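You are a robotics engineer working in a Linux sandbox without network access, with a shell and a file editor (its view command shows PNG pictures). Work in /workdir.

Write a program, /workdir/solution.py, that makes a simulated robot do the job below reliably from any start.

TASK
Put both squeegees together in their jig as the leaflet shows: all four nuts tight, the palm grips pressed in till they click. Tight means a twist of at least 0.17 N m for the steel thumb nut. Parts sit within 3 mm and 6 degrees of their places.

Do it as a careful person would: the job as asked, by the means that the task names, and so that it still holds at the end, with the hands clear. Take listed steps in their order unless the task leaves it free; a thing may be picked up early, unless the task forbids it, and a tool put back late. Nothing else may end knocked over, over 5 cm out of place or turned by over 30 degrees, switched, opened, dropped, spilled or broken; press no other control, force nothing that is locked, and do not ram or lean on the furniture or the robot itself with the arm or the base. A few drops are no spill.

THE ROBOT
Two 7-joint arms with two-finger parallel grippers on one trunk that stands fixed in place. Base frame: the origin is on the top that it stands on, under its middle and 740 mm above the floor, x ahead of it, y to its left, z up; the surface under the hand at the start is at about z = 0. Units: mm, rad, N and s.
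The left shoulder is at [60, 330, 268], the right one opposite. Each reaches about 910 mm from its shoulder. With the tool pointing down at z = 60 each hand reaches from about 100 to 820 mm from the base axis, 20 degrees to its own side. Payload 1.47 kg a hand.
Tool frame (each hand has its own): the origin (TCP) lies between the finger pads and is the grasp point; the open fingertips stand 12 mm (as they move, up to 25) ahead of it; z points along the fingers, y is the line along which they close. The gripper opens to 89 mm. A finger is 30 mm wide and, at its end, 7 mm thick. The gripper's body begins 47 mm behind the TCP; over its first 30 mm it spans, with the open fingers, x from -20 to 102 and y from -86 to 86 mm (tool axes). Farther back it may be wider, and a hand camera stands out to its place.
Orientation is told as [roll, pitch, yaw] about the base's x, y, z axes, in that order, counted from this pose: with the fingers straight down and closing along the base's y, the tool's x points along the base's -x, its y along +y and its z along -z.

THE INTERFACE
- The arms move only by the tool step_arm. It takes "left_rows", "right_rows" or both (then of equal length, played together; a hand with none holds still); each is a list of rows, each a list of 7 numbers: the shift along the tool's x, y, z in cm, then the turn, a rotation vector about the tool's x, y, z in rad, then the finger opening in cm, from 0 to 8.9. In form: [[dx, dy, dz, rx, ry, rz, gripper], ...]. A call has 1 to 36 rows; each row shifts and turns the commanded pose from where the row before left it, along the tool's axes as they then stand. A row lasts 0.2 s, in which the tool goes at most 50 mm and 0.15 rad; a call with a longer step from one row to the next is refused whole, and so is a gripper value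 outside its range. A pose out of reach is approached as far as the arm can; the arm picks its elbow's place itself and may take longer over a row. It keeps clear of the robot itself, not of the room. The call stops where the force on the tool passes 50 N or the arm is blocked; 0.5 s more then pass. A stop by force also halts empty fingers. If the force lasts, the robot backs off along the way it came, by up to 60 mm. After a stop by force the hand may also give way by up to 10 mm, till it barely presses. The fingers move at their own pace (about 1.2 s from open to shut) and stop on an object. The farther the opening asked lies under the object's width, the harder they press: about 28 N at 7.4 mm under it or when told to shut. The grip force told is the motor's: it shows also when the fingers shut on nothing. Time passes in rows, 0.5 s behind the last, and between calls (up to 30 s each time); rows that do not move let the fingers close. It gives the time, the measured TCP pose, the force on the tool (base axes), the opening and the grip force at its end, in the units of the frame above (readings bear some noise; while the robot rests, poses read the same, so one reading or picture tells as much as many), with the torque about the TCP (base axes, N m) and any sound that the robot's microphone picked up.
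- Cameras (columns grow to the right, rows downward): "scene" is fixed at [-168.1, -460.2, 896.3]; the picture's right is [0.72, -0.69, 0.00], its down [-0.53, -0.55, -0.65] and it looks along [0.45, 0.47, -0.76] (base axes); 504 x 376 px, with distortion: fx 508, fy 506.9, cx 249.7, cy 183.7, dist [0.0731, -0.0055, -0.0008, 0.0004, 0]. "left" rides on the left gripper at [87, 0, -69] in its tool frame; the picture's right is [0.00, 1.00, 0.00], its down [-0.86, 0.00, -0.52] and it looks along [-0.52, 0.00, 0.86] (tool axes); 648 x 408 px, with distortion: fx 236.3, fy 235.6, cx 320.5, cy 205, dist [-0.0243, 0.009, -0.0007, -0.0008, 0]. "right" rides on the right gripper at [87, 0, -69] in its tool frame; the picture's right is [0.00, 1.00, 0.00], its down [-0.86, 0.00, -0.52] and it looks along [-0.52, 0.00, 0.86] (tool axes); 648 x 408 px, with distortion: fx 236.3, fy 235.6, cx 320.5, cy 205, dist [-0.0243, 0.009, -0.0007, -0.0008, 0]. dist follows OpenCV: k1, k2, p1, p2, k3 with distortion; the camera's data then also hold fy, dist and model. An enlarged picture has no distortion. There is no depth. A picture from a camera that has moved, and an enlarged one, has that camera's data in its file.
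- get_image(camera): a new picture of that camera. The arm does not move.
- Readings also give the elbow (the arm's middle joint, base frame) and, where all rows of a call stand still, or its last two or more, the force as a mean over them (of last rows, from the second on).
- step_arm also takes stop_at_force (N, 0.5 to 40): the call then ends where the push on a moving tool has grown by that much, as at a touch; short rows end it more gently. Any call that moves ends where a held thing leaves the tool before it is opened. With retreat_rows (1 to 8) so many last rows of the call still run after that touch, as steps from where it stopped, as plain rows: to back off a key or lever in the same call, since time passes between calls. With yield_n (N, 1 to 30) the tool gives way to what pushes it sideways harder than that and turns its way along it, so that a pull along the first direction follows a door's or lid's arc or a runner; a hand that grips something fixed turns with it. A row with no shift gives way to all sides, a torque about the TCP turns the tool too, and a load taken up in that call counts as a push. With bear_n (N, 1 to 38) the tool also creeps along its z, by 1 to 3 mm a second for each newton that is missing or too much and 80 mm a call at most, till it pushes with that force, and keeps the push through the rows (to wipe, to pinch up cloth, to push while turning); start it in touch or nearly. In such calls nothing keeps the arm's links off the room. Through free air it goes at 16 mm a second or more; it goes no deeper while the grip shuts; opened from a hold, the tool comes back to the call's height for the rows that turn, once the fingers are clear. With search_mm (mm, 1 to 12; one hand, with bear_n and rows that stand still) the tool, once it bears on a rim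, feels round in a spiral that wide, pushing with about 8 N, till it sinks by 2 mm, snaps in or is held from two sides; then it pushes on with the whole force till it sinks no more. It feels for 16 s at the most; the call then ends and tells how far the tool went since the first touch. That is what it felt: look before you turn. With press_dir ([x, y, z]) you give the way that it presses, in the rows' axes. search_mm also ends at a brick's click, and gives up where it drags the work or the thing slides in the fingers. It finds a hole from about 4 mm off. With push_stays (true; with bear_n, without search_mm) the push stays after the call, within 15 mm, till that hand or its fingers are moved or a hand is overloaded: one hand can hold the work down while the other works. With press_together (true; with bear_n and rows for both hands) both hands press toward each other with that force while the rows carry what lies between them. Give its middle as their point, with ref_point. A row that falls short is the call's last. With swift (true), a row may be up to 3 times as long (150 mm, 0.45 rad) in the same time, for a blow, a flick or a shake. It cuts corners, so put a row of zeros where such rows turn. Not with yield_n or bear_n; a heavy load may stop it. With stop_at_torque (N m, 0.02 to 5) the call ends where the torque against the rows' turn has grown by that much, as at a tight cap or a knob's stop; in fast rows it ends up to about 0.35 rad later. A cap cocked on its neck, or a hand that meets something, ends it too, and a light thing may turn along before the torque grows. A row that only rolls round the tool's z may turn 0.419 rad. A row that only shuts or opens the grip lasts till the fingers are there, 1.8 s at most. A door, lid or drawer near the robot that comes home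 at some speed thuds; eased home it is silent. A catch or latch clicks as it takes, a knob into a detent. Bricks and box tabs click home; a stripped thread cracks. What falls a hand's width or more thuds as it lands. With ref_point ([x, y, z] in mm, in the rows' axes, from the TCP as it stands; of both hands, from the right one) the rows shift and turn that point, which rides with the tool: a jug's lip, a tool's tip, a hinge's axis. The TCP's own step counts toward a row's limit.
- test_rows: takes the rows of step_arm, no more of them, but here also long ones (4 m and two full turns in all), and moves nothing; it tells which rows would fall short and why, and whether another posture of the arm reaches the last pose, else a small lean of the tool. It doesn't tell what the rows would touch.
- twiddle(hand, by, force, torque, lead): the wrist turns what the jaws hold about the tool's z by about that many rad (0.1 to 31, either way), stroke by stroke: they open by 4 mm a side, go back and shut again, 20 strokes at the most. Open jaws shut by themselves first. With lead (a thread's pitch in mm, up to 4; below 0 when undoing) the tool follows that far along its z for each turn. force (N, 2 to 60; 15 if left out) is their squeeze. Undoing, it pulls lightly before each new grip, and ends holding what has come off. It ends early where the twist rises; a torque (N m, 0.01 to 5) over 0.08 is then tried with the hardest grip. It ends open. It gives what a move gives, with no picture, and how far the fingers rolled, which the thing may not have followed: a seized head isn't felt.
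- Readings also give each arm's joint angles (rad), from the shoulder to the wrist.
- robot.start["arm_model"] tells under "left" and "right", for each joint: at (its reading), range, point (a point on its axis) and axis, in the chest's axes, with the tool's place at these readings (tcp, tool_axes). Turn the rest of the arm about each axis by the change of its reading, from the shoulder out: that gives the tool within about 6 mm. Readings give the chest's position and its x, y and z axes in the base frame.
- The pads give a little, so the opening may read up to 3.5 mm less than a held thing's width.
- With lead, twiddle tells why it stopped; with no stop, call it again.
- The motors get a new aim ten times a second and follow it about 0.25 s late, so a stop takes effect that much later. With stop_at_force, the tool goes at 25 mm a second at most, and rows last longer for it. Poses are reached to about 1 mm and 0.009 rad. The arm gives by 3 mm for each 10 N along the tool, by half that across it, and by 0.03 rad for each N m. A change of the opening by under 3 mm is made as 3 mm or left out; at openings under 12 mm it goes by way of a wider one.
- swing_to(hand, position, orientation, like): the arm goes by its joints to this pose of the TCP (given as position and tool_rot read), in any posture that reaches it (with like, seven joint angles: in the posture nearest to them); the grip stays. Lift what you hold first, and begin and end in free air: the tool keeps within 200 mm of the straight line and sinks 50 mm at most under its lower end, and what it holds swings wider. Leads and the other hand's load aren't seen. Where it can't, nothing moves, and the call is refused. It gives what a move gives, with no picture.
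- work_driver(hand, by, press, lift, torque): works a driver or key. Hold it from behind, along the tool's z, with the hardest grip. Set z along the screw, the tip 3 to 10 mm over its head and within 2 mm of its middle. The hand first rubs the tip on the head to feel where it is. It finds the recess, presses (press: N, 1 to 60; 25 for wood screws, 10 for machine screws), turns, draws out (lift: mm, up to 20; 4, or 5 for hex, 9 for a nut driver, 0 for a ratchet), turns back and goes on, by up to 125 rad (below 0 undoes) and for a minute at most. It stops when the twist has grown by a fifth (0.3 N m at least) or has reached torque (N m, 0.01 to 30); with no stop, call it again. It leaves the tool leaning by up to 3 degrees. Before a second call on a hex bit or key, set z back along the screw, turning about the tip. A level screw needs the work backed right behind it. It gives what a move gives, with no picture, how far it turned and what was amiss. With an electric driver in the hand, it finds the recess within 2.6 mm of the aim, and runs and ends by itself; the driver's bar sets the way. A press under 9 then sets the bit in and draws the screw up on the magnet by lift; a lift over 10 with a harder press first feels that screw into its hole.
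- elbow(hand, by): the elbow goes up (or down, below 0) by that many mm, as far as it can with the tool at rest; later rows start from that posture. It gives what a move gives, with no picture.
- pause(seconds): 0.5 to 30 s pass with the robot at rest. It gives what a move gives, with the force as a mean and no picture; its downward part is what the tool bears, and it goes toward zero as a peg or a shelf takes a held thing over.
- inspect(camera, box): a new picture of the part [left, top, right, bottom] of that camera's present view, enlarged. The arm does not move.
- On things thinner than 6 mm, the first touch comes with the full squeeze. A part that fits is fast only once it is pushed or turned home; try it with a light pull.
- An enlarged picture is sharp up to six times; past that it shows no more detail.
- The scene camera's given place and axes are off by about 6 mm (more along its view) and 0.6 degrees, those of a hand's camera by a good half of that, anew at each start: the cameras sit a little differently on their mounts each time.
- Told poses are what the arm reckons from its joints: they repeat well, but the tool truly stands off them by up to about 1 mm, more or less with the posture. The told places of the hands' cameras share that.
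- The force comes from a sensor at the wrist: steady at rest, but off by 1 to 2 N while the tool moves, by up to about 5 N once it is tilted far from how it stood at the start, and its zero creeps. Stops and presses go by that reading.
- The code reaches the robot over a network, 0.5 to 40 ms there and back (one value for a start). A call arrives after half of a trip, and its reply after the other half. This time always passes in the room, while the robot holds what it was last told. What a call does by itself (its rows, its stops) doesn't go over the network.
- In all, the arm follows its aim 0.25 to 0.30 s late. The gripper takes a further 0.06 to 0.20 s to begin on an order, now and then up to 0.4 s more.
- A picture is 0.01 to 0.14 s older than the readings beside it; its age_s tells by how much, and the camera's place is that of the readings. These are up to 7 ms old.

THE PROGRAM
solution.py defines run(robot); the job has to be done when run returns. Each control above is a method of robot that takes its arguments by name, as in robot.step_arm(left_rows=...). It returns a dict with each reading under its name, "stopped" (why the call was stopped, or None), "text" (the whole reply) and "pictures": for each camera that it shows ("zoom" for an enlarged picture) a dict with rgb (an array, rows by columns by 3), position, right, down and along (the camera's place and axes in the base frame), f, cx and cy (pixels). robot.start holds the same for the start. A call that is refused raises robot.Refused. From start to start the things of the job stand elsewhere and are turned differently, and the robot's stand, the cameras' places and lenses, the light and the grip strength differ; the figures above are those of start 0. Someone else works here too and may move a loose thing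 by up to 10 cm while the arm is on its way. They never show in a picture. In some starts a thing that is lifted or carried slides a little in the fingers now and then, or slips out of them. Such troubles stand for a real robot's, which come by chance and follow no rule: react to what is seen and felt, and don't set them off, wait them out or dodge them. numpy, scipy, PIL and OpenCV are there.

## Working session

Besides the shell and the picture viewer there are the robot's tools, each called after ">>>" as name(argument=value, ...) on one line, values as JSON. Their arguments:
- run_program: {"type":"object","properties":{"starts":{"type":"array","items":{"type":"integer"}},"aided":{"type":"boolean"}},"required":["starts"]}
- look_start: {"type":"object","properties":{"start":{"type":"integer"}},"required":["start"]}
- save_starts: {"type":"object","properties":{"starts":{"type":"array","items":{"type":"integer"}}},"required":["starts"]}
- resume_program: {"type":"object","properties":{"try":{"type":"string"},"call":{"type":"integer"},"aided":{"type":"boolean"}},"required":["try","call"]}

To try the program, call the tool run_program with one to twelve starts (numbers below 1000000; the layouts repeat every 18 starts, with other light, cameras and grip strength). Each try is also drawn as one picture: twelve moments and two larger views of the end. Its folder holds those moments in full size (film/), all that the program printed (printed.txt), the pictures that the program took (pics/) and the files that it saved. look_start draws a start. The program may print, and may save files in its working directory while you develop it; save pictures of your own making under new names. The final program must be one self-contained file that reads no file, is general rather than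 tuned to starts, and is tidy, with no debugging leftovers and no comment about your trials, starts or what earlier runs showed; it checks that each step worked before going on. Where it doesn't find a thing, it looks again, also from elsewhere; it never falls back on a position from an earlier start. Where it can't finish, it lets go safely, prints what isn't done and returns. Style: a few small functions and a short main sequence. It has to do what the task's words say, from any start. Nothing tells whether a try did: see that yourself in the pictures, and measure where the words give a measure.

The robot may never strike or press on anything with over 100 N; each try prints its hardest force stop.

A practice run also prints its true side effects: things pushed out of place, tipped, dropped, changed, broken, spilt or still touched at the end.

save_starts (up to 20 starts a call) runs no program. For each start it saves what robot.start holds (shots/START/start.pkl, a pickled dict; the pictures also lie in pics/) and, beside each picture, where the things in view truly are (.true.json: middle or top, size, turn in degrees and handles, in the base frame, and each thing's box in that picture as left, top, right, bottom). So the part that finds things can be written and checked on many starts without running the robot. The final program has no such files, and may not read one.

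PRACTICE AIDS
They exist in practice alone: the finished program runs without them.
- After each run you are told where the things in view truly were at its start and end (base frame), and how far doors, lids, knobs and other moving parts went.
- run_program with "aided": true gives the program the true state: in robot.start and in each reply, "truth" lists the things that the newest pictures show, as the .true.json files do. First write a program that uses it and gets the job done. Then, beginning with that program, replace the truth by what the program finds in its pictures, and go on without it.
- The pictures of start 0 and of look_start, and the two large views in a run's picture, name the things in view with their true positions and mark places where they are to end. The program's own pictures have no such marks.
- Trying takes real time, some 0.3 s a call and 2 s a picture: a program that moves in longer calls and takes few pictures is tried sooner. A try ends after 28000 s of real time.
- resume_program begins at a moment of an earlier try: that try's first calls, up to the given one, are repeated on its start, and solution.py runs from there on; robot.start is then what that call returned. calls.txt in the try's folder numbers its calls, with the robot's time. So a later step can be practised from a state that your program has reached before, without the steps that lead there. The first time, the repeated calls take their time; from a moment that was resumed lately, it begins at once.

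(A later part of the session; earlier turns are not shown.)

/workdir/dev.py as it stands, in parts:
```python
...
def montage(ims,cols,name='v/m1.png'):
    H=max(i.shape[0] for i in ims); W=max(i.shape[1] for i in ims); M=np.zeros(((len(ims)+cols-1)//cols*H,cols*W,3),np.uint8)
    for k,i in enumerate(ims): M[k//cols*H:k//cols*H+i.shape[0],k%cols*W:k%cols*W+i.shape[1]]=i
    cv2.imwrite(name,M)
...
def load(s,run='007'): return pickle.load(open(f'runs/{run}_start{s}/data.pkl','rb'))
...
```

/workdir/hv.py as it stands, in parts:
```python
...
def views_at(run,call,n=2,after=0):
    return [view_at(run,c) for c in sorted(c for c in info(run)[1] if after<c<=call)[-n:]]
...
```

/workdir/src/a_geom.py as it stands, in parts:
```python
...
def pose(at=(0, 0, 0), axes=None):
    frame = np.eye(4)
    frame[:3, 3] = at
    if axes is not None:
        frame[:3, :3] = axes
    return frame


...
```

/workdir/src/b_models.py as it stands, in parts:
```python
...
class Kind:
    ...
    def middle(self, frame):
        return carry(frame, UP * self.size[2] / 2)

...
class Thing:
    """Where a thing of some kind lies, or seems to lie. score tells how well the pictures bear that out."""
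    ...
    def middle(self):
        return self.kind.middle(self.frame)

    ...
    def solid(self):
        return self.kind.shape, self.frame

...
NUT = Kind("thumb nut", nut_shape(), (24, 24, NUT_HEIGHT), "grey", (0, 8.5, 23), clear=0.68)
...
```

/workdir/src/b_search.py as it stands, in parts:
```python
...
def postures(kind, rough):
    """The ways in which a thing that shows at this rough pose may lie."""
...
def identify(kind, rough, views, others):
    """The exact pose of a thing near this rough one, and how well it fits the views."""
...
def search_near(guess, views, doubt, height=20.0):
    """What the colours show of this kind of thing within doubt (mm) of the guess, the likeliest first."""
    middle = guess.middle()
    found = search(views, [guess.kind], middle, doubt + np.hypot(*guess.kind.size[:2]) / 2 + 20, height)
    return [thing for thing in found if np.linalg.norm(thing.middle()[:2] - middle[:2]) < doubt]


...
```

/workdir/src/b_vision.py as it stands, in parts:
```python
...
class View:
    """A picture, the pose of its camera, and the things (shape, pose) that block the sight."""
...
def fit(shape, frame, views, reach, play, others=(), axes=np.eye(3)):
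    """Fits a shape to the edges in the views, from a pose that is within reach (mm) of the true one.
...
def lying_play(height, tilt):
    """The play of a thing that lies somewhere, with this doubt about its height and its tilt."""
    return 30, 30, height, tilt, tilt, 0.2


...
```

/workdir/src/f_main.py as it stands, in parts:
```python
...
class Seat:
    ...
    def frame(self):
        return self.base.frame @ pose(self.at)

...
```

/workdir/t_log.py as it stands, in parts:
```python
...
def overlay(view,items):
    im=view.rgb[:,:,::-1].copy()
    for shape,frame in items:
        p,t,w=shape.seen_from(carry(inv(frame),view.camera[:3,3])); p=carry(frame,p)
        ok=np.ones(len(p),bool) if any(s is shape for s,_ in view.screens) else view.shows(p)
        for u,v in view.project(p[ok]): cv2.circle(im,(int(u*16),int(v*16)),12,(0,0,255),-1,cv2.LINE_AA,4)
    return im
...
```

View /workdir/v/m1.png

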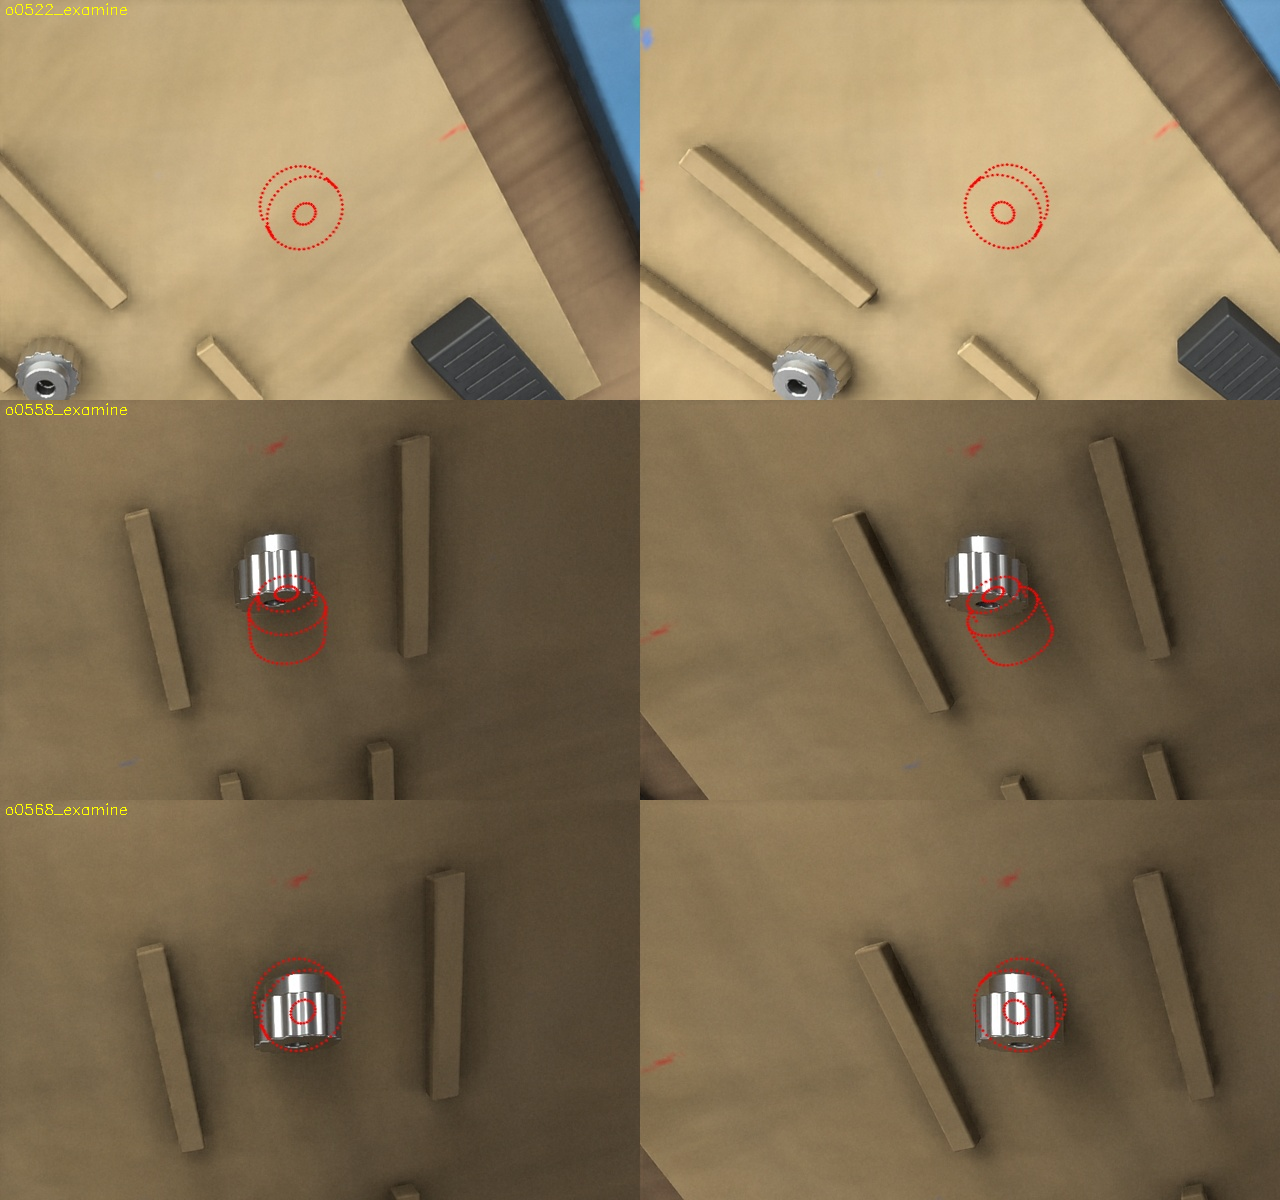

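```bash
cd /workdir && cat > t1.py <<'E'
from hv import *
import time
run='017_start182'; ims=[]
for call,at in ((558,[393,-413,14]),(568,[408,-412,7])):
    vs=views_at(run,call); guess=Thing(NUT,pose(at),0.9)
    for h in (20,12,30):
        R=search_near(guess,vs,22,h); print(h,[(r.middle(),round(r.score,2)) for r in R])
    rough=search_near(guess,vs,22,20)[0]; t0=time.time()
    tries=[fit(NUT.shape,g,vs,7,lying_play(7,0.1),()) for g in postures(NUT,rough.frame)]
    for f,s in sorted(tries,key=lambda t:-t[1])[:5]: print('   ',round(s,2),NUT.middle(f),f[:3,2])
    t=identify(NUT,rough.frame,vs,()); print(t.score,t.middle(),t.frame[:3,2],time.time()-t0)
    ims+=[overlay(v,[t.solid()],2)[150:650,300:900] for v in vs]
montage(ims,2)
E
python t1.py
```

```text
20 [(array([ 408. , -412. ,   16.4]), 0.89)]
12 [(array([ 406. , -410. ,    8.4]), 0.85)]
30 [(array([ 410. , -412. ,   26.4]), 0.83)]
    0.54 [ 408.84 -400.36   16.17] [-0.27 -0.86  0.44]
    0.51 [ 402.8  -412.05   19.56] [0.68 0.59 0.44]
    0.5 [ 412.   -409.94   38.86] [-0.29 -0.95  0.06]
    0.49 [ 402.68 -412.91    6.67] [0.31 0.86 0.4 ]
    0.48 [ 400.43 -408.14    5.21] [ 0.67 -0.59  0.45]
0.5474081242588223 [ 409.21 -400.42   15.98] [-0.29 -0.84  0.45] 6.251546144485474
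20 [(array([ 407. , -411. ,   16.4]), 0.91)]
12 [(array([ 405. , -411. ,    8.4]), 0.82)]
30 [(array([ 409. , -413. ,   26.4]), 0.86)]
    0.54 [ 403.64 -414.56   10.73] [-0.9   0.14  0.42]
    0.54 [ 401.72 -415.34   11.89] [0.33 0.83 0.45]
    0.52 [ 403.77 -416.25   12.12] [-0.82  0.4   0.41]
    0.51 [ 408.03 -403.63   17.  ] [-0.29 -0.84  0.45]
    0.5 [ 402.4  -407.25   11.03] [-0.01  0.02 -1.  ]
0.654763599592741 [ 403.96 -413.03    9.36] [-0.88  0.14  0.45] 5.672097206115723
```

View /workdir/v/m1.png

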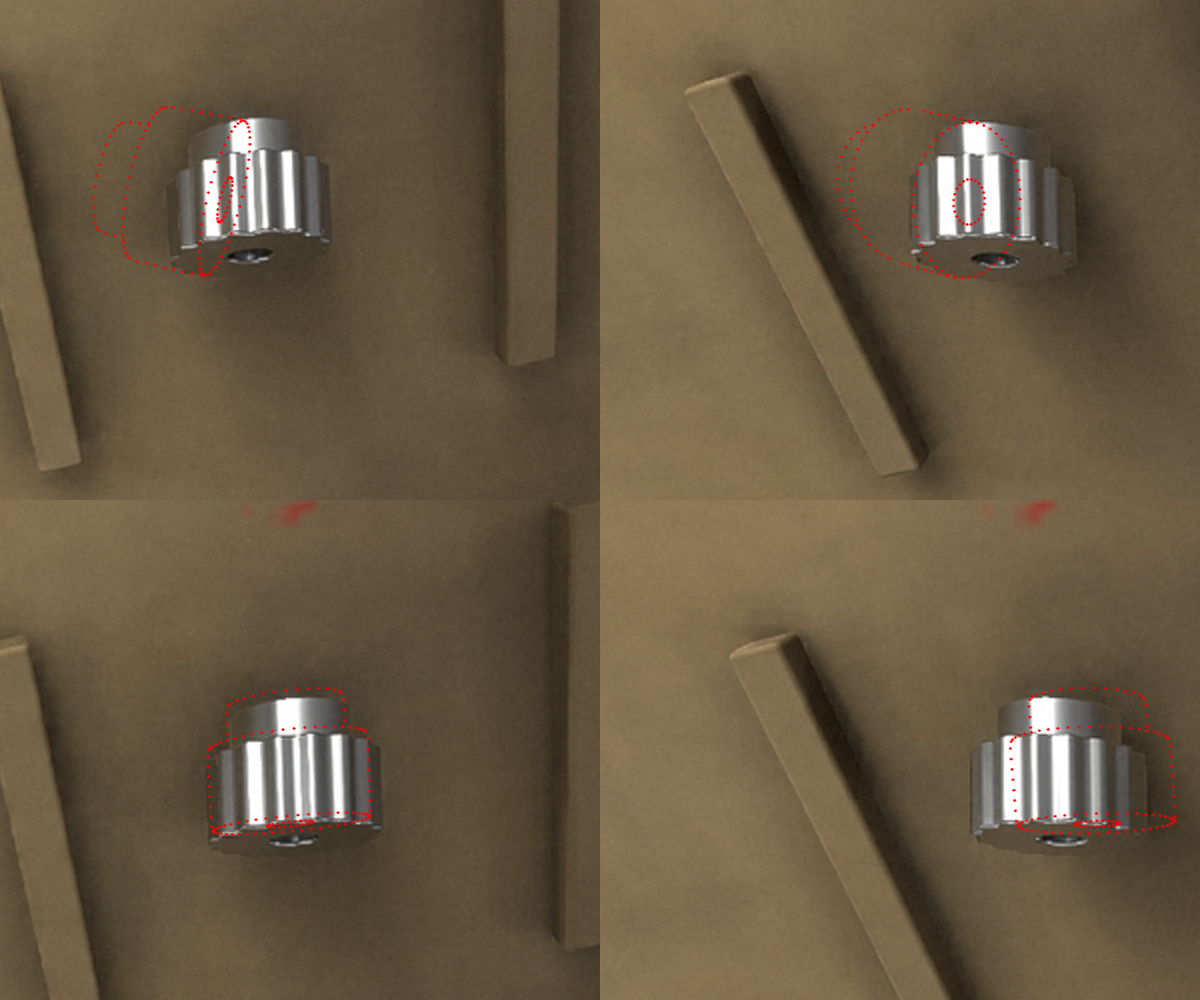

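```bash
cd /workdir && awk '/FIND palm/{f=1} f' runs/017_start185/log.txt | cut -c1-200 | head -70; echo; grep -B14 -A22 "TROUBLE the long clamp" runs/017_start185/log.txt | cut -c1-200
```

```text
[654 1579s] FIND palm grip
[659 1584s] examine palm grip [ 262. -370.   17.] 0.93 right -> [ 261.3 -370.     6.3] y92.2 sc 0.79 
[661 1584s]  plan right cost 0.0+1.4+0.2 from [ 261.3 -370.    38.9] y92.2 to [ 337.2 -119.4   75. ] y-90.2 seat calls 2
[665 1590s]   last look [ 0.7 -0.3  0. ]r[ 0. -0. -0.] sc 0.92
[672 1602s]   picked: w 25.9 hold off [-0.7 -0.7 -0.6]r[ 0.2  0.1 -0. ]
[679 1611s]   sight [ 0.2 -1.5  0.1]r[0.  0.  0.2] sc 0.75 load sc 0.84
[687 1620s]    lowered True over goal 4.6 part vs seat [ 0.4 -0.3  1.6]r[ 0.1  0.1 -0.1]
[694 1630s]    lowered True over goal 5.6 z 81.6
[695 1632s]      ~ step_arm {'bear_n': 38} | heard: snap
[695 1632s]    pressed dz -1.5 z 80.1
[696 1634s]    push True clicks [0, 1]
[702 1640s]   check True [-0.   0.8 -0. ]r[ 0.2 -0.3 -0.1] sc 0.92 
[702 1640s] FIND palm grip
[707 1645s] examine palm grip [186.  86.  17.] 0.8 right -> [186.2  90.1   8.2] y169.4 lean[ -2.1 -11. ] sc 0.79 
[709 1645s]  plan right cost 0.0+0.6+0.3 from [180.   91.3  40.1] y169.4 lean[ -2.1 -11. ] to [ 458.4 -119.    75.4] y-90.6 seat calls 2
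[713 1654s]   last look [ 1.  -1.1 -0.2]r[-0.   0.  -0.2] sc 0.74
[718 1664s]   picked: w 25.9 hold off [ 0.2 -0.   0.2]r[ 0.1  0.4 -0.1]
[722 1669s]    in hand [ 0.7 -0.2  0.7] [-0.   1.3  0. ] 0.65 SLID
[725 1671s]    in hand [-0.8 -0.4  1. ] [-0.  -0.8  0. ] 0.7 
[725 1671s]   sight [ 1.1 -0.7 -0.3]r[-0.  -0.   0.3] sc 0.8 load sc 0.7
[730 1676s]    lowered True over goal 13.4 part vs seat [ 0.1  0.5 10.4]r[ 0.2  0.1 -0. ]
[731 1684s]      ~ step_arm {'bear_n': 10, 'search_mm': 4} | the right went: [-2.9, 2.2, -4.4] / stopped in row 5 (right hand): SANK
[731 1684s]    pressed dz -4.6 part vs seat [3.6 2.  5.8]r[-1.4 -2.2  0.3]
[738 1690s]   sight [ 0.1 -0.4 -0.3]r[-0.  -0.   0.3] sc 0.79 load sc 0.73
[744 1696s]    lowered True over goal 12.1 part vs seat [-0.1  0.8  9.1]r[0.2 0.4 0.8]
[745 1706s]      ~ step_arm {'bear_n': 10, 'search_mm': 4} | the right went: [-1.9, 2.4, -3.0] / stopped in row 5 (right hand): SANK
[745 1706s]    pressed dz -3.6 part vs seat [3.7 1.1 5.5]r[-1.8 -1.   0.8]
[752 1712s]   sight [-0.6  0.  -0.1]r[ 0. -0. -0.] sc 0.79 load sc 0.74
[757 1717s]    lowered True over goal 12.3 part vs seat [0.3 0.  9.3]r[ 0.1 -0.3 -0.5]
[758 1727s]      ~ step_arm {'bear_n': 10, 'search_mm': 4} | the right went: [-1.9, 3.0, -3.5] / stopped in row 5 (right hand): SANK
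[758 1727s]    pressed dz -3.9 part vs seat [3.6 1.1 5.4]r[-0.7 -0.6  1.5]
[759 1728s] TROUBLE the palm grip does not go into its place at [ 456.7 -116.6  107.3] y-88.7 lean[-0.5 -0.8]
[761 1733s]      ~ step_arm {} | stopped in row 20 (right hand): the held thing left the tool
[768 1741s] examine jig [ 371. -120.    9.] 2.0 right -> [ 372.4 -120.5   -3. ] y-90.4 sc 0.60 
[768 1741s] FIND palm grip
[773 1750s] examine palm grip [186.  89.  18.] 2.0 right -> [185.9  90.1   3.6] y19.9 lean[ 2.8 -7.7] sc 0.83 
[775 1750s]  plan right cost 0.0+0.2+0.3 from [181.5  88.6  35.8] y-160.1 lean[ 2.8 -7.7] to [ 457.4 -119.6   74.7] y-90.1 seat calls 2
[779 1756s]   last look [ 0.3 -0.3  0. ]r[ 0.1 -0.  -0.6] sc 0.86
[783 1764s]   picked: w 25.9 hold off [0.5 0.6 1.1]r[-0.1 -0.2 -0.1]
[787 1767s]    in hand [-0.9 -0.2  0.8] [-0. -2.  0.] 0.74 SLID
[790 1770s]   sight [0.3 0.7 0.2]r[ 0.  -0.   0.1] sc 0.78 load sc 0.84
[798 1780s]    lowered True over goal 6.5 part vs seat [-0.1 -0.   3.5]r[-0.1 -0.  -0.1]
[799 1797s]      ~ step_arm {'bear_n': 10, 'search_mm': 4} | the right went: [-0.2, -0.5, -1.6]
[799 1797s]    pressed dz -1.7 part vs seat [0.6 0.4 1.8]r[ 0.6 -0.2 -1.9]
[806 1806s]    lowered True over goal 7.0 z 82.9
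[807 1809s]      ~ step_arm {'bear_n': 38} | heard: snap
[807 1809s]    pressed dz -1.3 z 81.6
[808 1810s]    push False clicks [0, 2]
[812 1816s]    lowered True over goal 5.9 z 81.8
[813 1819s]      ~ step_arm {'bear_n': 38} | 
[813 1819s]    pressed dz -0.3 z 81.5
[814 1820s]    push False clicks [0, 2]
[818 1826s]    lowered True over goal 5.8 z 81.7
[819 1828s]      ~ step_arm {'bear_n': 38} | 
[819 1828s]    pressed dz -0.2 z 81.5
[820 1829s]    push False clicks [0, 2]
[821 1831s] TROUBLE the palm grip is not fast in its place at [ 457.8 -131.4  108.1] y-93.6 lean[-0.2 -0.1]
[821 1831s] FIND palm grip
[826 1836s] examine palm grip [ 458. -120.   48.] 2.0 right -> [ 452.2 -120.2   38.1] y-90.5 sc 0.82 
[828 1836s]  plan right cost 0.0+0.7+0.3 from [ 452.2 -120.2   70.7] y-90.5 to [ 458.1 -119.8   74.9] y-90.0 seat calls 2
[832 1842s]   last look 0.62
[832 1842s] TROUBLE the palm grip is no longer where it was at [ 451.8 -120.   115.5] y-90.5 lean[ 0.1 -0.2]
[832 1842s] FIND palm grip
[837 1847s] examine palm grip [ 452. -120.   46.] 0.99 right -> None
[870 1881s] survey ['[ 576.7 -121.5    0. ] y-89.3'] jig ; short ho ; long hol ; orange r ; green ru ; short cl 0.38; long cla ; palm gri 0.36 0.36; thumb nu 0.57 0.55 0.54 0.50 0.44
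[898 1921s] survey ['[ 574.7 -121.5    0. ] y-91.4'] jig ; short ho ; long hol ; orange r ; green ru ; short cl ; long cla ; palm gri 0.46; thumb nu 0.59 0.58 0.58 0.55 0.38
[898 1921s] examine palm grip [ 596. -300.   17.] 0.46 right -> None
[926 1961s] survey ['[ 576.7 -121.5    0. ] y-89.3'] jig ; short ho ; long hol ; orange r ; green ru ; short cl ; long cla ; palm gri 0.38; thumb nu 0.66 0.58 0.58 0.55 0.42
[926 1961s] examine palm grip [ 560. -286.   17.] 0.38 right -> None
[928 1974s] END {'step_arm': 492, 'test_rows': 242, 'inspect': 178, 'twiddle': 16} {'step_arm': 1463, 'test_rows': 111, 'inspect': 118, 'twiddle': 1238} real 3141s cpu 122

[322 484s]      ~ step_arm {'bear_n': 10, 'search_mm': 4} | left hand out of reach, approached as far as the arm can: row 5 (row 5: joint 1 at its end (1 is at the shoulder); short by 0.0 mm and 0.0 r
[322 484s]    pressed dz -7.1 part vs seat [-0.  -1.1 11.5]r[-0.1  5.3  0.7]
[329 494s]    lowered True over goal 16.9 z 79.3
[330 496s]      ~ step_arm {'bear_n': 10} | 
[330 496s]    pressed dz -0.1 z 79.2
[331 498s]    push False clicks [0, 0]
[335 504s]    lowered True over goal 14.9 z 77.3
[336 506s]      ~ step_arm {'bear_n': 10} | 
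[336 506s]    pressed dz -0.1 z 77.2
[337 508s]    push False clicks [0, 0]
[345 519s]    lowered True over goal 19.0 z 81.4
[346 521s]      ~ step_arm {'bear_n': 10} | 
[346 521s]    pressed dz -0.1 z 81.3
[347 523s]    push False clicks [0, 0]
[348 524s] TROUBLE the long clamp strip is not fast in its place at [ 416.9 -137.8  108.2] y90.7 lean[-0.1 -0.2]
[348 524s] FIND long clamp strip
[353 528s] examine long clamp strip [ 418. -120.   49.] 2.0 left -> [ 418.5 -120.9   45.4] y91.0 lean[-6.6 -0.1] sc 0.76 
[355 528s]  plan left cost 0.0+1.1+0.5 from [ 418.5 -117.8   72.3] y91.0 lean[-6.6 -0.1] to [ 416.9 -120.2   78. ] y90.1 seat calls 2
[359 533s]   last look [0.  0.1 0. ]r[ 0.  0. -0.] sc 0.85
[363 541s]   picked: w 25.9 hold off [-1.4 -0.3 -0.2]r[-0.   0.2  0.1]
[370 545s]   sight [-0.4 -0.3  0.2]r[0. 0. 0.] sc 0.71 load sc 0.87
[378 556s]    lowered True over goal 7.9 part vs seat [ 0.  -0.7  4.9]r[-0.2 -0.3 -0.1]
[385 568s]    lowered True over goal 3.8 z 66.4
[386 570s]      ~ step_arm {'bear_n': 10} | 
[386 570s]    pressed dz -0.1 z 66.3
[387 572s]    push True clicks [0, 0]
[393 577s]   check True [-0.6  0.7  0.2]r[-0.2  0.   0.1] sc 0.72 
[393 577s] FIND short clamp strip
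[400 588s] examine short clamp strip [ 314. -416.   18.] 0.98 right -> [ 314.8 -415.7   13.7] y89.9 sc 0.77 
[402 588s]  plan right cost 0.0+0.6+0.2 from [ 314.8 -415.7   40.8] y89.9 to [ 293.7 -120.6   77.4] y-90.1 seat calls 2
[406 594s]   last look [-0.2 -0.  -0. ]r[-0.   0.  -0.1] sc 0.87
[413 606s]   picked: w 25.9 hold off [-0.4 -0.1  0.1]r[-0.2  0.5 -0.4]
[420 615s]   sight [-0.7  1.2 -0. ]r[ 0.  -0.  -0.1] sc 0.77 load sc 0.79
[428 626s]    lowered True over goal 8.3 part vs seat [0.3 0.2 5.3]r[0.  0.1 0.4]
[435 636s]    lowered True over goal 4.1 z 65.9
[436 639s]      ~ step_arm {'bear_n': 10} | 
[436 639s]    pressed dz -0.1 z 65.8
```

```bash
cd /workdir && awk '/FIND thumb/{n++} n>=4' runs/017_start197/log.txt | cut -c1-200 | grep -v FIND | head -75
```

```text
[419 617s] examine thumb nut [ 250. -360.   16.] 0.99 right -> [ 250.  -360.1    7.7] y27.0 sc 0.80 
[421 617s]  plan right cost 0.0+1.2+0.0 from [ 250.  -360.1   41.3] y147.0 to [230.6  21.5  85.8] y-120.0 seat calls 2
[424 625s]   last look [-0.5 -0.2  0. ]r[0. 0. 0.] sc 0.87
[428 633s] TROUBLE the fingers missed the thumb nut at [ 250.6 -360.3   78. ] y147.0
[434 639s] examine thumb nut [ 251. -360.   17.] 0.99 right -> [ 250.2 -360.1    7.5] y30.6 sc 0.79 
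[436 639s]  plan right cost 0.0+1.3+0.0 from [ 250.2 -360.1   41.1] y-149.4 to [230.6  21.5  85.8] y-120.0 seat calls 2
[439 646s]   last look [-0.4  0.1  0. ]r[0. 0. 0.] sc 0.88
[443 654s] TROUBLE the fingers missed the thumb nut at [ 250.8 -359.8   77.2] y-149.3
[449 660s] examine thumb nut [ 251. -360.   16.] 0.99 right -> [ 249.8 -360.     7. ] y26.6 sc 0.78 
[451 660s]  plan right cost 0.0+1.4+0.0 from [ 249.8 -360.    40.6] y116.6 to [230.6  21.5  85.8] y-120.0 seat calls 2
[454 668s]   last look [ 0.  -0.3 -0. ]r[ 0.  0. -0.] sc 0.88
[458 676s] TROUBLE the fingers missed the thumb nut at [ 250.2 -359.8   78.2] y116.5
[464 682s] examine thumb nut [ 250. -360.   16.] 0.99 right -> [ 250.2 -359.7    7.6] y-8.8 sc 0.78 
[466 682s]  plan right cost 0.0+1.2+0.0 from [ 250.2 -359.7   41.2] y171.2 to [230.6  21.5  85.8] y-120.0 seat calls 2
[469 699s]   last look [-0.2  0.4  0. ]r[ 0.  0. -0.] sc 0.88
[473 707s] TROUBLE the fingers missed the thumb nut at [ 250.7 -360.1   76.6] y171.1
[479 712s] examine thumb nut [ 250. -360.   17.] 0.99 right -> [ 250.2 -360.1    7.6] y17.3 sc 0.83 
[481 712s]  plan right cost 0.0+1.2+0.0 from [ 250.2 -360.1   41.3] y137.3 to [230.6  21.5  85.8] y-120.0 seat calls 2
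[484 719s]   last look [-0.   0.1  0. ]r[0. 0. 0.] sc 0.89
[488 727s] TROUBLE the fingers missed the thumb nut at [ 250.4 -360.1   78.2] y137.3
[494 733s] examine thumb nut [ 250. -360.   17.] 0.99 right -> [ 249.9 -360.1    7.3] y6.8 sc 0.74 
[496 733s]  plan right cost 0.0+1.3+0.0 from [ 249.9 -360.1   41. ] y126.8 to [230.6  21.5  85.8] y-120.0 seat calls 2
[499 751s]   last look [-0.2 -0.1 -0. ]r[0. 0. 0.] sc 0.9
[505 761s] TROUBLE the fingers missed the thumb nut at [ 250.1 -360.    80.6] y126.9 lean[-0.3 -0.4]
[511 768s] examine thumb nut [ 250. -360.   16.] 0.99 right -> [ 249.8 -359.7    7. ] y-31.7 sc 0.80 
[513 768s]  plan right cost 0.0+1.5+0.0 from [ 249.8 -359.7   40.6] y-121.7 to [230.6  21.5  85.8] y-120.0 seat calls 2
[516 775s]   last look [0.3 0.4 0. ]r[0. 0. 0.] sc 0.89
[520 784s]      ~ step_arm {} | stopped in row 4 (right hand): the held thing left the tool
[520 784s] TROUBLE the thumb nut slipped out of the fingers at [ 249.9 -360.3  108.4] y-121.5 lean[-0.1 -0.3]
[526 790s] examine thumb nut [ 249. -360.   19.] 2.0 right -> None
[536 804s] examine thumb nut [ 226. -331.   16.] 0.98 right -> [ 226.6 -332.6   25.6] y154.9 INV sc 0.75 
[540 819s]  plan left cost 9.7+0.0+0.0 from [ 225.9 -324.7   37.9] y94.9 lean[-48.5  -4.2] to [405.8 276.   42.8] y180.0 lean[ 0.  20.1] ASIDE calls 4
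[544 828s]   last look [0.4 0.5 0. ]r[-0. -0.  0.] sc 0.95
[548 836s]   picked: w 23.1 hold off [-0.3 -0.3 -0.4]r[ 0.1 -0.1  0.2]
[552 845s]    lowered True over goal 14.7 z 37.1
[559 851s] examine thumb nut [390. 276.  22.] 2.0 left -> [402.2 269.6  19.6] y176.9 lean[ -4.8 -89.9] sc 0.69 
[563 870s]  plan right cost 5.1+1.5+0.0 from [382.3 270.7  38.4] y176.9 lean[ -2.6 -48.6] to [ 402.7 -314.    42.2] y180.0 lean[ 0.  20.1] ASIDE calls 4
[567 879s]   last look [0.  0.1 0. ]r[0.1 0.  0. ] sc 0.95
[569 884s]    lowered True over goal 3.5 z 41.9
[569 884s] TROUBLE something is in the way of the fingers at the thumb nut at [383.2 270.6  41.9] y176.5 lean[ -3.1 -48.5]
[577 897s] examine thumb nut [393. 270.  20.] 0.99 left -> [400.3 268.8  15.6] y176.0 lean[ -6.3 -89.8] sc 0.69 
[579 897s]  plan left cost 5.7+1.7+0.0 from [379.7 270.2  35.6] y176.0 lean[ -2.7 -38.9] to [401.5 276.   43.2] y180.0 lean[ 0.  29.8] ASIDE calls 2
[583 915s]   last look [ 0.  -1.2 -1.9]r[-1.6  0.   0. ] sc 0.93
[585 920s]    lowered True over goal 7.9 z 43.5
[585 920s] TROUBLE something is in the way of the fingers at the thumb nut at [381.4 270.3  43.5] y177.6 lean[ -1.7 -38.9]
[591 926s] examine thumb nut [393. 270.  16.] 0.99 left -> [402.6 269.7  19.2] y178.4 lean[ -2.5 -90. ] sc 0.73 
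[593 926s]  plan left cost 4.8+2.6+0.1 from [383.4 270.2  38.9] y-1.6 lean[ -0.6 -20. ] to [ 380.1 -300.3   41.8] y120.0 lean[-42.2 -24.4] ASIDE calls 2
[596 948s]   last look [-0.  -0.9  0. ]r[ 0.6 -0.  -0. ] sc 0.81
[600 955s]    lowered True over goal 4.0 z 43.0
[600 955s] TROUBLE something is in the way of the fingers at the thumb nut at [383.  271.6  43. ] y-2.3 lean[ -0.7 -19.8]
[606 965s] examine thumb nut [394. 271.  19.] 0.99 left -> [402.9 269.7  20. ] y178.4 lean[ -2.5 -90. ] sc 0.72 
[610 986s]  plan right cost 6.4+1.3+0.0 from [378.9 270.3  36.8] y178.4 lean[ -1.7 -59. ] to [ 399.3 -314.    45.2] y180.0 lean[0.  9.7] ASIDE calls 4
[613 992s]   last look [ 0.  -0.1  0.8]r[ 2. -0. -0.] sc 0.89
[616 998s]    lowered True over goal 3.3 z 40.1
[616 998s] TROUBLE something is in the way of the fingers at the thumb nut at [379.7 272.   40.1] y176.4 lean[ -3.7 -58.8]
[624 1012s] examine thumb nut [393. 270.  20.] 0.99 left -> [402.8 269.6  20.3] y176.8 lean[ -5.  -89.9] sc 0.76 
[626 1012s]  plan left cost 5.4+2.4+0.3 from [384.3 270.6  38.6] y-3.2 lean[-0.5 -9.7] to [ 375.3 -306.6   40.7] y150.0 lean[-29.5 -51.1] ASIDE calls 2
[629 1035s]   last look [-0.  -1.2  1.1]r[-1.9 -0.   0. ] sc 0.79
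[631 1040s]    lowered True over goal 2.6 z 41.2
[634 1044s]   picked: w 22.8 hold off [0.8 0.5 3.7]r[-0.3 -0.1 -0.3]
[638 1056s]    lowered True over goal 15.8 z 37.6
[647 1071s] examine thumb nut [ 388. -314.   21.] 2.0 right -> [ 383.8 -310.8    7.9] y17.0 sc 0.78 
[649 1071s]  plan right cost 0.0+0.0+0.0 from [ 383.8 -310.8   41.5] y-163.0 to [230.6  21.5  85.8] y-120.0 seat calls 2
[652 1077s]   last look [-0.2  0.1 -0. ]r[0. 0. 0.] sc 0.89
[656 1085s] TROUBLE the fingers missed the thumb nut at [ 384.  -310.3   41.1] y-163.3 lean[-0.3  0.3]
[662 1091s] examine thumb nut [ 384. -311.   17.] 0.99 right -> None
[672 1100s] examine thumb nut [ 307. -314.   16.] 0.98 right -> [ 310.  -314.5    8. ] y67.4 sc 0.85 
[674 1100s]  plan right cost 0.0+0.3+0.0 from [ 310.  -314.5   41.6] y-172.6 to [230.6  21.5  85.8] y-120.0 seat calls 2
[677 1106s]   last look [-0.4 -0.3  0. ]r[0. 0. 0.] sc 0.86
[681 1114s]   picked: w 23.1 hold off [-0.1 -0.3  0.8]r[ 0.3  0.  -0.1]
[685 1118s]    in hand [0.1 0.6 0. ] [0. 0. 0.] 0.85 
[688 1120s]   sight [ 0.4 -0.  -0.1]r[-0.  0. -0.] sc 0.74 load sc 0.83
[696 1130s]    lowered True over goal 11.7 part vs seat [-0.4 -0.2  8.7]r[-0.1  0.1 -0.1]
[697 1147s]      ~ step_arm {'bear_n': 10, 'search_mm': 4} | the right went: [0.4, 0.0, -1.3]
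[697 1147s]    pressed dz -4.6 part vs seat [-0.1  0.1  4.1]r[-0.2 -0.2 -3.3]
```

```bash
cd /workdir && sed -n 419,445p runs/017_start197/calls.txt; sed -n 494,522p runs/017_start197/calls.txt; sed -n 674,682p runs/017_start197/calls.txt; ls runs/017_start197/ runs/017_start197/film | head -80; grep -h "joint . at its end" runs/017_*/log.txt | cut -c1-330
```

```text
419 617.4 s inspect
420 622.1 s test_rows
421 622.1 s test_rows
422 622.1 s test_rows
423 624.8 s step_arm
424 624.8 s inspect
425 626.3 s step_arm
426 630.1 s step_arm
427 631.5 s step_arm
428 632.8 s step_arm
429 634.4 s step_arm
430 634.5 s test_rows
431 636.8 s step_arm
432 636.9 s inspect
433 638.6 s step_arm
434 638.7 s inspect
435 643.4 s test_rows
436 643.4 s test_rows
437 643.4 s test_rows
438 646.2 s step_arm
439 646.2 s inspect
440 647.7 s step_arm
441 651.5 s step_arm
442 652.8 s step_arm
443 654.2 s step_arm
444 655.8 s step_arm
445 655.8 s test_rows
494 733.3 s inspect
495 747.8 s test_rows
496 747.8 s test_rows
497 747.9 s test_rows
498 750.6 s step_arm
499 750.6 s inspect
500 752.1 s step_arm
501 753.5 s step_arm
502 754.8 s step_arm
503 758.6 s step_arm
504 760.0 s step_arm
505 761.4 s step_arm
506 762.9 s step_arm
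507 763.0 s test_rows
508 765.8 s step_arm
509 765.8 s inspect
510 767.6 s step_arm
511 767.6 s inspect
512 771.4 s test_rows
513 771.4 s test_rows
514 771.5 s test_rows
515 775.0 s step_arm
516 775.1 s inspect
517 776.5 s step_arm
518 781.1 s step_arm
519 782.5 s step_arm
520 783.6 s step_arm
521 785.0 s step_arm
522 785.0 s test_rows
674 1104.1 s test_rows
675 1104.1 s test_rows
676 1106.1 s step_arm
677 1106.1 s inspect
678 1107.6 s step_arm
679 1111.3 s step_arm
680 1112.7 s step_arm
681 1114.3 s step_arm
682 1114.3 s test_rows
runs/017_start197/:
calls.txt
film
film.png
first.pkl
log.txt
o0133_held.jpg
o0389_examine.jpg
o0404_examine.jpg
o0419_examine.jpg
o0434_examine.jpg
o0449_examine.jpg
o0464_examine.jpg
o0479_examine.jpg
o0494_examine.jpg
o0511_examine.jpg
o0526_examine.jpg
o0559_examine.jpg
o0577_examine.jpg
o0591_examine.jpg
o0606_examine.jpg
o0624_examine.jpg
o0647_examine.jpg
o0662_examine.jpg
o0739_examine.jpg
o0803_held.jpg
pics
printed.txt
solution.py
state0104.pkl
state0109.pkl
state0150.pkl
state0190.pkl
state0233.pkl
state0278.pkl
state0322.pkl
state0368.pkl
state0384.pkl
state0399.pkl
state0414.pkl
state0429.pkl
state0444.pkl
state0459.pkl
state0474.pkl
state0489.pkl
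state0506.pkl
state0521.pkl
state0554.pkl
state0570.pkl
state0586.pkl
state0601.pkl
state0617.pkl
state0640.pkl
state0657.pkl
state0713.pkl
state0734.pkl
state0780.pkl
views.pkl

runs/017_start197/film:
00_0s.png
01_44s.png
02_114s.png
03_173s.png
04_261s.png
05_406s.png
06_564s.png
07_877s.png
08_1035s.png
09_1218s.png
10_1565s.png
11_1811s.png
[361 524s]      ~ step_arm {'stop_at_force': 5} | left hand out of reach, approached as far as the arm can: row 11 (row 11: joint 1 at its end (1 is at the shoulder); short by 3.0 mm and 0.0 rad)
[317 473s]      ~ step_arm {} | left hand out of reach, approached as far as the arm can: row 1 (row 1: joint 1 at its end (1 is at the shoulder); short by 13.0 mm and 0.017 rad)
[318 474s]      ~ step_arm {} | left hand out of reach, approached as far as the arm can: row 1 (row 1: joint 1 at its end (1 is at the shoulder); short by 4.0 mm and 0.0 rad)
[322 484s]      ~ step_arm {'bear_n': 10, 'search_mm': 4} | left hand out of reach, approached as far as the arm can: row 5 (row 5: joint 1 at its end (1 is at the shoulder); short by 0.0 mm and 0.0 rad) / the left went: [-1.3, 1.9, -7.0] / stopped in row 5 (left hand): SANK
```

```bash
cd /workdir && ls runs/017_start185/*.jpg | xargs -n1 basename | tr '\n' ' '; cat > t1.py <<'E'
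from hv import *
run='017_start185'
ims=[]
for v in views_at(run,759,30,after=706):
    if v.call in (707,713,722,725,727,735,740,754):
        im=overlay(View(dict(rgb=v.rgb,f=v.f,cx=v.middle[0],cy=v.middle[1]),v.camera,v.screens[:1]),[v.load.solid()] if hasattr(v,'load') else []); cv2.putText(im,str(v.call),(5,20),0,.7,(0,255,255),2); ims.append(im[:400,:640])
print([v.call for v in views_at(run,759,30,after=706)])
montage(ims,2)
E
python t1.py
```

```text
o0135_held.jpg o0214_held.jpg o0264_held.jpg o0353_examine.jpg o0524_examine.jpg o0722_held.jpg o0768_examine.jpg o0773_examine.jpg o0787_held.jpg o0826_examine.jpg o0832_pick.jpg o0837_examine.jpg o0898_examine.jpg o0926_examine.jpg [707, 713, 722, 725, 728, 735, 738, 741, 749, 752, 755]
```

View /workdir/v/m1.png

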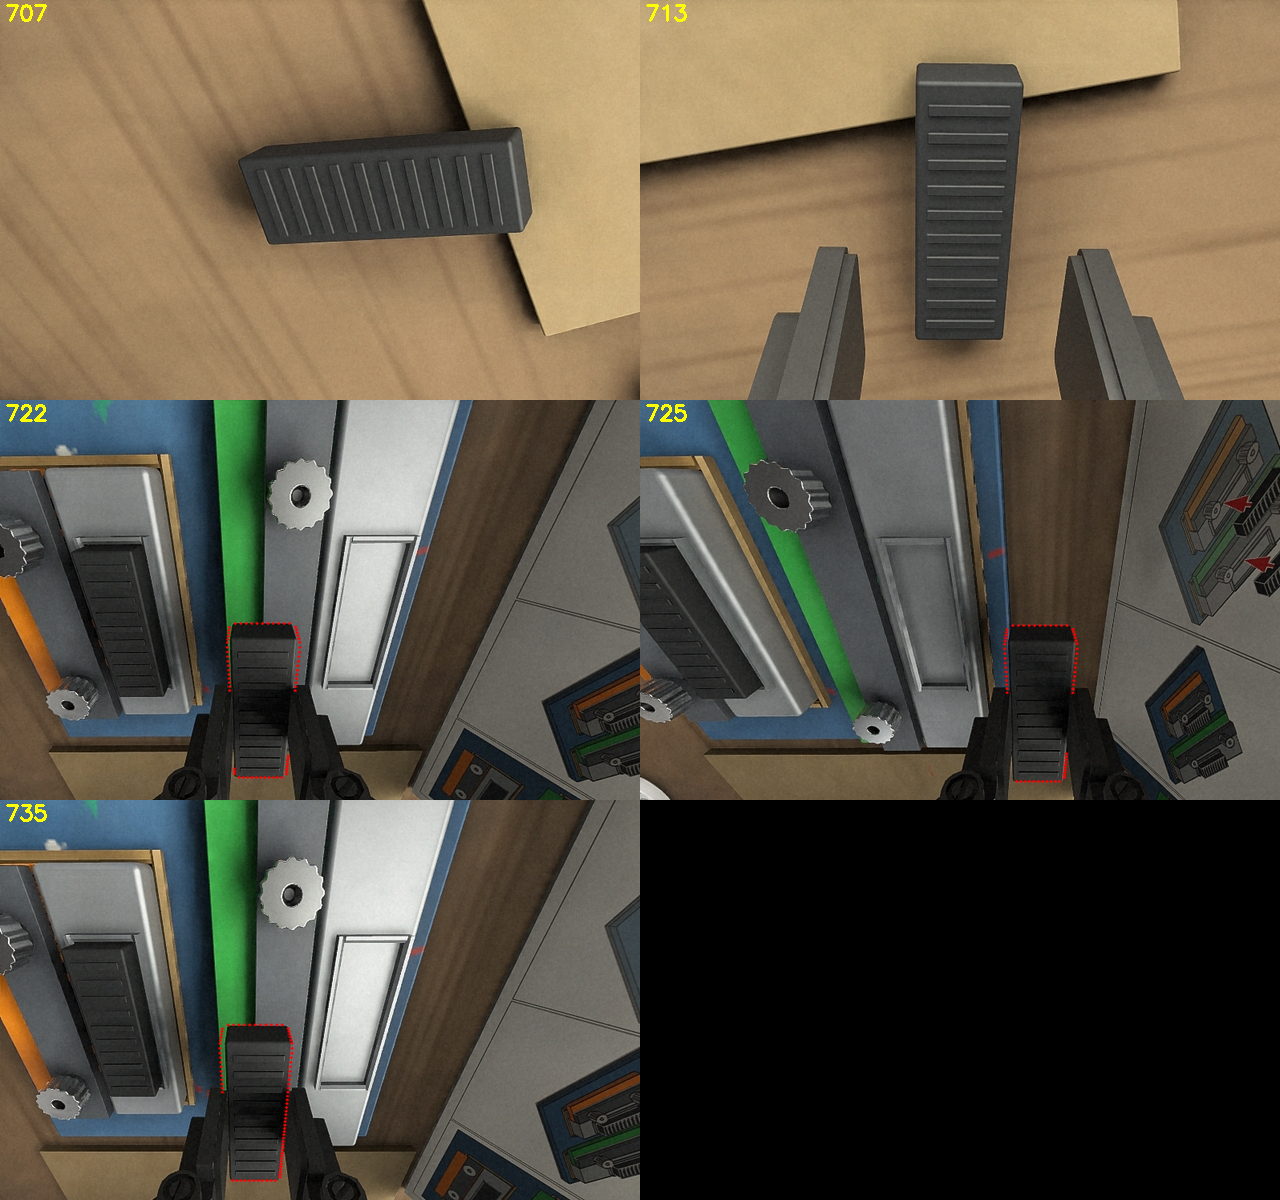

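```bash
cd /workdir && cp solution.py sol_017.py && cat > solution.py <<'E'
def run(robot):
    keep=lambda t:'\n'.join(l[:400] for l in t.split('\n') if not l.startswith(('left_','chest','truth')))
    print(keep(robot.start['text']) if 'text' in robot.start else {k:v for k,v in robot.start.items() if k.startswith('right')})
    rows=[[0,0,0.286,0,0,0,3.7]]*14+[[0,0,0,0,0,0,3.7]]*2
    print('TEST',keep(robot.test_rows(right_rows=rows)['text']))
    print('LOWER',keep(robot.step_arm(right_rows=rows,stop_at_force=5)['text']))
    print('GRIP',keep(robot.step_arm(right_rows=[[0,0,0,0,0,0,0]])['text']))
    print('OPEN',keep(robot.step_arm(right_rows=[[0,0,0,0,0,0,3.7]])['text']))
E
```

```text
(no output)
```

>>> resume_program(try="017_start197", call=425)

```text
start 197: the program ran to its end; ended at 633 s after 4 calls; force stops 0; side effects: none; picture: runs/018_start197/film.png
truly, at the start (base frame, mm): squeegee jig middle [290.0, -25.0, 12.0], turned 0.0 degrees; long squeegee holder middle [547.0, 307.0, 25.0], turned -125.0 degrees; green squeegee rubber middle [389.0, -315.0, 20.0], turned -90.0 degrees; long clamp strip middle [314.0, 275.0, 19.0], turned -90.0 degrees; short squeegee holder middle [489.0, -416.0, 25.0], turned -77.0 degrees; orange squeegee rubber middle [389.0, 275.0, 20.0], turned -90.0 degrees; short clamp strip middle [314.0, -315.0, 19.0], turned -90.0 degrees; steel thumb nut middle [255.0, 374.0, 17.0], turned 71.0 degrees; steel thumb nut middle [231.0, 270.0, 17.0], turned 106.0 degrees; palm grip middle [110.0, 171.0, 8.0], turned 34.0 degrees; steel thumb nut middle [250.0, -360.0, 17.0], turned -90.0 degrees; palm grip middle [250.0, -245.0, 16.0], turned -90.0 degrees; leaflet middle [655.0, -20.0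, 133.0], turned -90.0 degrees; squeegees parts board middle [380.0, 275.0, 8.0], turned -90.0 degrees; squeegees parts board middle [380.0, -315.0, 8.0], turned -90.0 degrees
truly, at the end (base frame, mm): squeegee jig middle [290.0, -25.0, 12.0], turned 0.0 degrees; long squeegee holder middle [290.0, 45.0, 35.0], turned 0.0 degrees; green squeegee rubber middle [291.0, 13.0, 30.0], turned 0.0 degrees; long clamp strip middle [291.0, 21.0, 38.0], turned 0.0 degrees; short squeegee holder middle [290.0, -78.0, 35.0], turned 0.0 degrees; orange squeegee rubber middle [290.0, -110.0, 30.0], turned 0.0 degrees; short clamp strip middle [289.0, -101.0, 38.0], turned -180.0 degrees; steel thumb nut middle [255.0, 374.0, 17.0], turned 71.0 degrees; steel thumb nut middle [231.0, 270.0, 17.0], turned 106.0 degrees; palm grip middle [110.0, 171.0, 8.0], turned 34.0 degrees; steel thumb nut middle [250.0, -360.0, 17.0], turned -90.0 degrees; steel thumb nut middle [105.0, -425.0, 9.0], turned -56.0 degrees; palm grip middle [250.0, -245.0, 16.0], turned -90.0 degrees; squeegees parts board middle [380.0, -315.0, 8.0], turned -90.0 degrees
t: 626.3
right_position: [250.4, -360.3, 80.9]
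right_tool_rot: [0.002, -0.002, 2.566]
right_contact_force: [-0.6, -0.8, 0.3]
right_mean force: [-0.56, -0.82, 0.23]
right_wrist_torque: [0.12, -0.07, 0.01]
right_width: 36.9
right_grasp_force: 0.0
right_joint angles: [-0.431, -0.913, 0.431, 3.152, 0.435, 0.904, 0.138]
right_elbow: [-115.0, -224.8, 485.0]
right joints allow a turn about the tool's z of: [0.0, -3.316]
TEST every row is in reach
LOWER t: 630.1
right_position: [250.2, -360.6, 77.8]
right_tool_rot: [0.002, 0.0, 2.566]
right_contact_force: [-0.5, -0.5, 0.4]
right_mean force: [-0.49, -0.5, 0.37]
right_wrist_torque: [0.08, -0.06, 0.02]
right_width: 36.9
right_grasp_force: 0.0
right_joint angles: [-0.429, -0.899, 0.435, 3.159, 0.44, 0.885, 0.138]
right_elbow: [-112.0, -226.9, 488.1]
right joints allow a turn about the tool's z of: [0.0, -3.142]
GRIP t: 631.5
right_position: [250.2, -360.6, 77.8]
right_tool_rot: [0.002, 0.0, 2.568]
right_contact_force: [-0.5, -0.5, 0.4]
right_mean force: [-0.5, -0.48, 0.37]
right_wrist_torque: [0.08, -0.06, 0.02]
right_width: 0.0
right_grasp_force: 22.2
right_joint angles: [-0.429, -0.899, 0.435, 3.159, 0.44, 0.885, 0.138]
right_elbow: [-112.0, -226.9, 488.1]
right joints allow a turn about the tool's z of: [0.0, -3.142]
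OPEN t: 633.0
right_position: [250.2, -360.6, 77.7]
right_tool_rot: [0.002, 0.0, 2.568]
right_contact_force: [-0.6, -0.5, 0.4]
right_mean force: [-0.49, -0.47, 0.39]
right_wrist_torque: [0.08, -0.08, 0.01]
right_width: 36.9
right_grasp_force: 0.0
right_joint angles: [-0.429, -0.899, 0.435, 3.159, 0.44, 0.885, 0.138]
right_elbow: [-112.0, -226.9, 488.1]
right joints allow a turn about the tool's z of: [0.0, -3.142]
```

```bash
cd /workdir && cp sol_017.py solution.py && python - <<'E'
import pickle,numpy as np
s=pickle.load(open('runs/017_start197/first.pkl','rb'))
for side in('left','right'):
    m=s['arm_model'][side]
    for k in m: print(side,k,np.round(m[k],3).tolist())
print([k for k in s])
E
cat kin.py tk.py | head -120
```

```text
left at [0.463, -0.068, 0.072, 1.984, 0.006, 1.225, -2.609]
left range [[-3.054, 3.054], [-2.025, 2.059], [-3.054, 3.054], [-0.052, 3.159], [-3.054, 3.054], [-1.658, 3.107], [-3.054, 3.054]]
left point [[60.0, 330.0, 0.0], [60.0, 330.0, 0.0], [42.2, 338.9, 292.4], [87.3, 312.2, 295.9], [387.4, 135.0, 252.8], [387.4, 135.0, 252.8], [452.9, 96.4, 155.9]]
left axis [[0.0, 0.0, -1.0], [0.446, 0.895, 0.0], [0.061, -0.03, -0.998], [0.509, 0.861, 0.005], [-0.811, 0.477, 0.339], [0.507, 0.862, -0.001], [0.0, 0.001, 1.0]]
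import numpy as np, pickle
from scipy.spatial.transform import Rotation as Rot
from base import down
st=pickle.load(open('shots/0/start.pkl','rb'))
class Arm:
    def __init__(s,h):
        m=st['arm_model'][h]; c=np.array(st['chest position'])
        s.q0=np.array(m['at']); s.lim=np.array(m['range']); s.P=np.array(m['point'])+c; s.A=np.array(m['axis']); s.tcp=np.array(m['tcp'])+c; s.R=np.array(m['tool_axes']).T
    def fk(s,q):
        Rs=Rot.from_rotvec(s.A*(q-s.q0)[:,None]).as_matrix()
        R=np.eye(3); t=np.zeros(3); P=[];A=[]
        for i in range(7):
            P.append(R@s.P[i]+t); A.append(R@s.A[i])
            t=t+R@(s.P[i]-Rs[i]@s.P[i]); R=R@Rs[i]
        return R@s.tcp+t,R@s.R,np.array(P),np.array(A)
    def ik(s,p,Rt,q,margin=0.03):
        q=q.copy()
        for it in range(80):
            x,R,P,A=s.fk(q)
            e=np.r_[p-x,200*Rot.from_matrix(Rt@R.T).as_rotvec()]
            if np.linalg.norm(e)<0.3: return q
            J=np.vstack([np.cross(A,x-P).T,200*A.T])
            d=J.T@np.linalg.solve(J@J.T+100*np.eye(6),e)
            d*=min(1,0.4/np.abs(d).max())
            q=np.clip(q+d,s.lim[:,0]+margin,s.lim[:,1]-margin)
        return None
if __name__=='__main__':
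    np.set_printoptions(precision=2,suppress=True,linewidth=150)
    for h in('left','right'):
        a=Arm(h); x,R,P,A=a.fk(np.zeros(7)); print(h,x,'\n',np.c_[P,A].round(1),'\n',R)
    a=Arm('left'); rng=np.random.default_rng(0)
    for tgt in ([242,372,60],[210,330,30]):
        sols=[]
        for k in range(150):
            q=a.ik(np.array(tgt,float),down(1.57),rng.uniform(a.lim[:,0],a.lim[:,1]))
            if q is not None: sols.append(q)
        sols.sort(key=lambda q:(q[5]))
        print(tgt,len(sols))
        for q in sols[::max(1,len(sols)//14)]: 
            x,R,P,A=a.fk(q); print(q,'elbow',P[3].round(),'wrist',P[4].round())
import kin
from dev import *
a=kin.Arm('right'); print(a.lim.T); rng=np.random.default_rng(0)
def sols(T,n=60):
    S=[a.ik(T[:3,3],T[:3,:3],a.q0+rng.normal(0,0.7,7),0.0) for _ in range(n)]
    S=[q for q in S if q is not None and q[3]>0]
    if not S: return None
    m=[np.minimum(q-a.lim[:,0],a.lim[:,1]-q)[:6].min() for q in S]; k=np.argmax(m); return S[k],round(m[k],2),len(S)
for at in ([300,-16,47],[300,-220,47]):
  for yaw in range(0,360,30):
    T=tool_pose(at,np.radians(yaw),1.05); w=carry(T,[0,0,-247]); print(at,yaw,'wrist r',np.hypot(*(w[:2]-[60,-330])).round(),sols(T,25))Traceback (most recent call last):
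  File "<stdin>", line 5, in <module>
    return _wrapfunc(a, 'round', decimals=decimals, out=out)
    return _wrapit(obj, method, *args, **kwds)
    result = getattr(arr, method)(*args, **kwds)
numpy._core._exceptions._UFuncOutputCastingError: Cannot cast ufunc 'multiply' output from dtype('float64') to dtype('bool') with casting rule 'same_kind'
```

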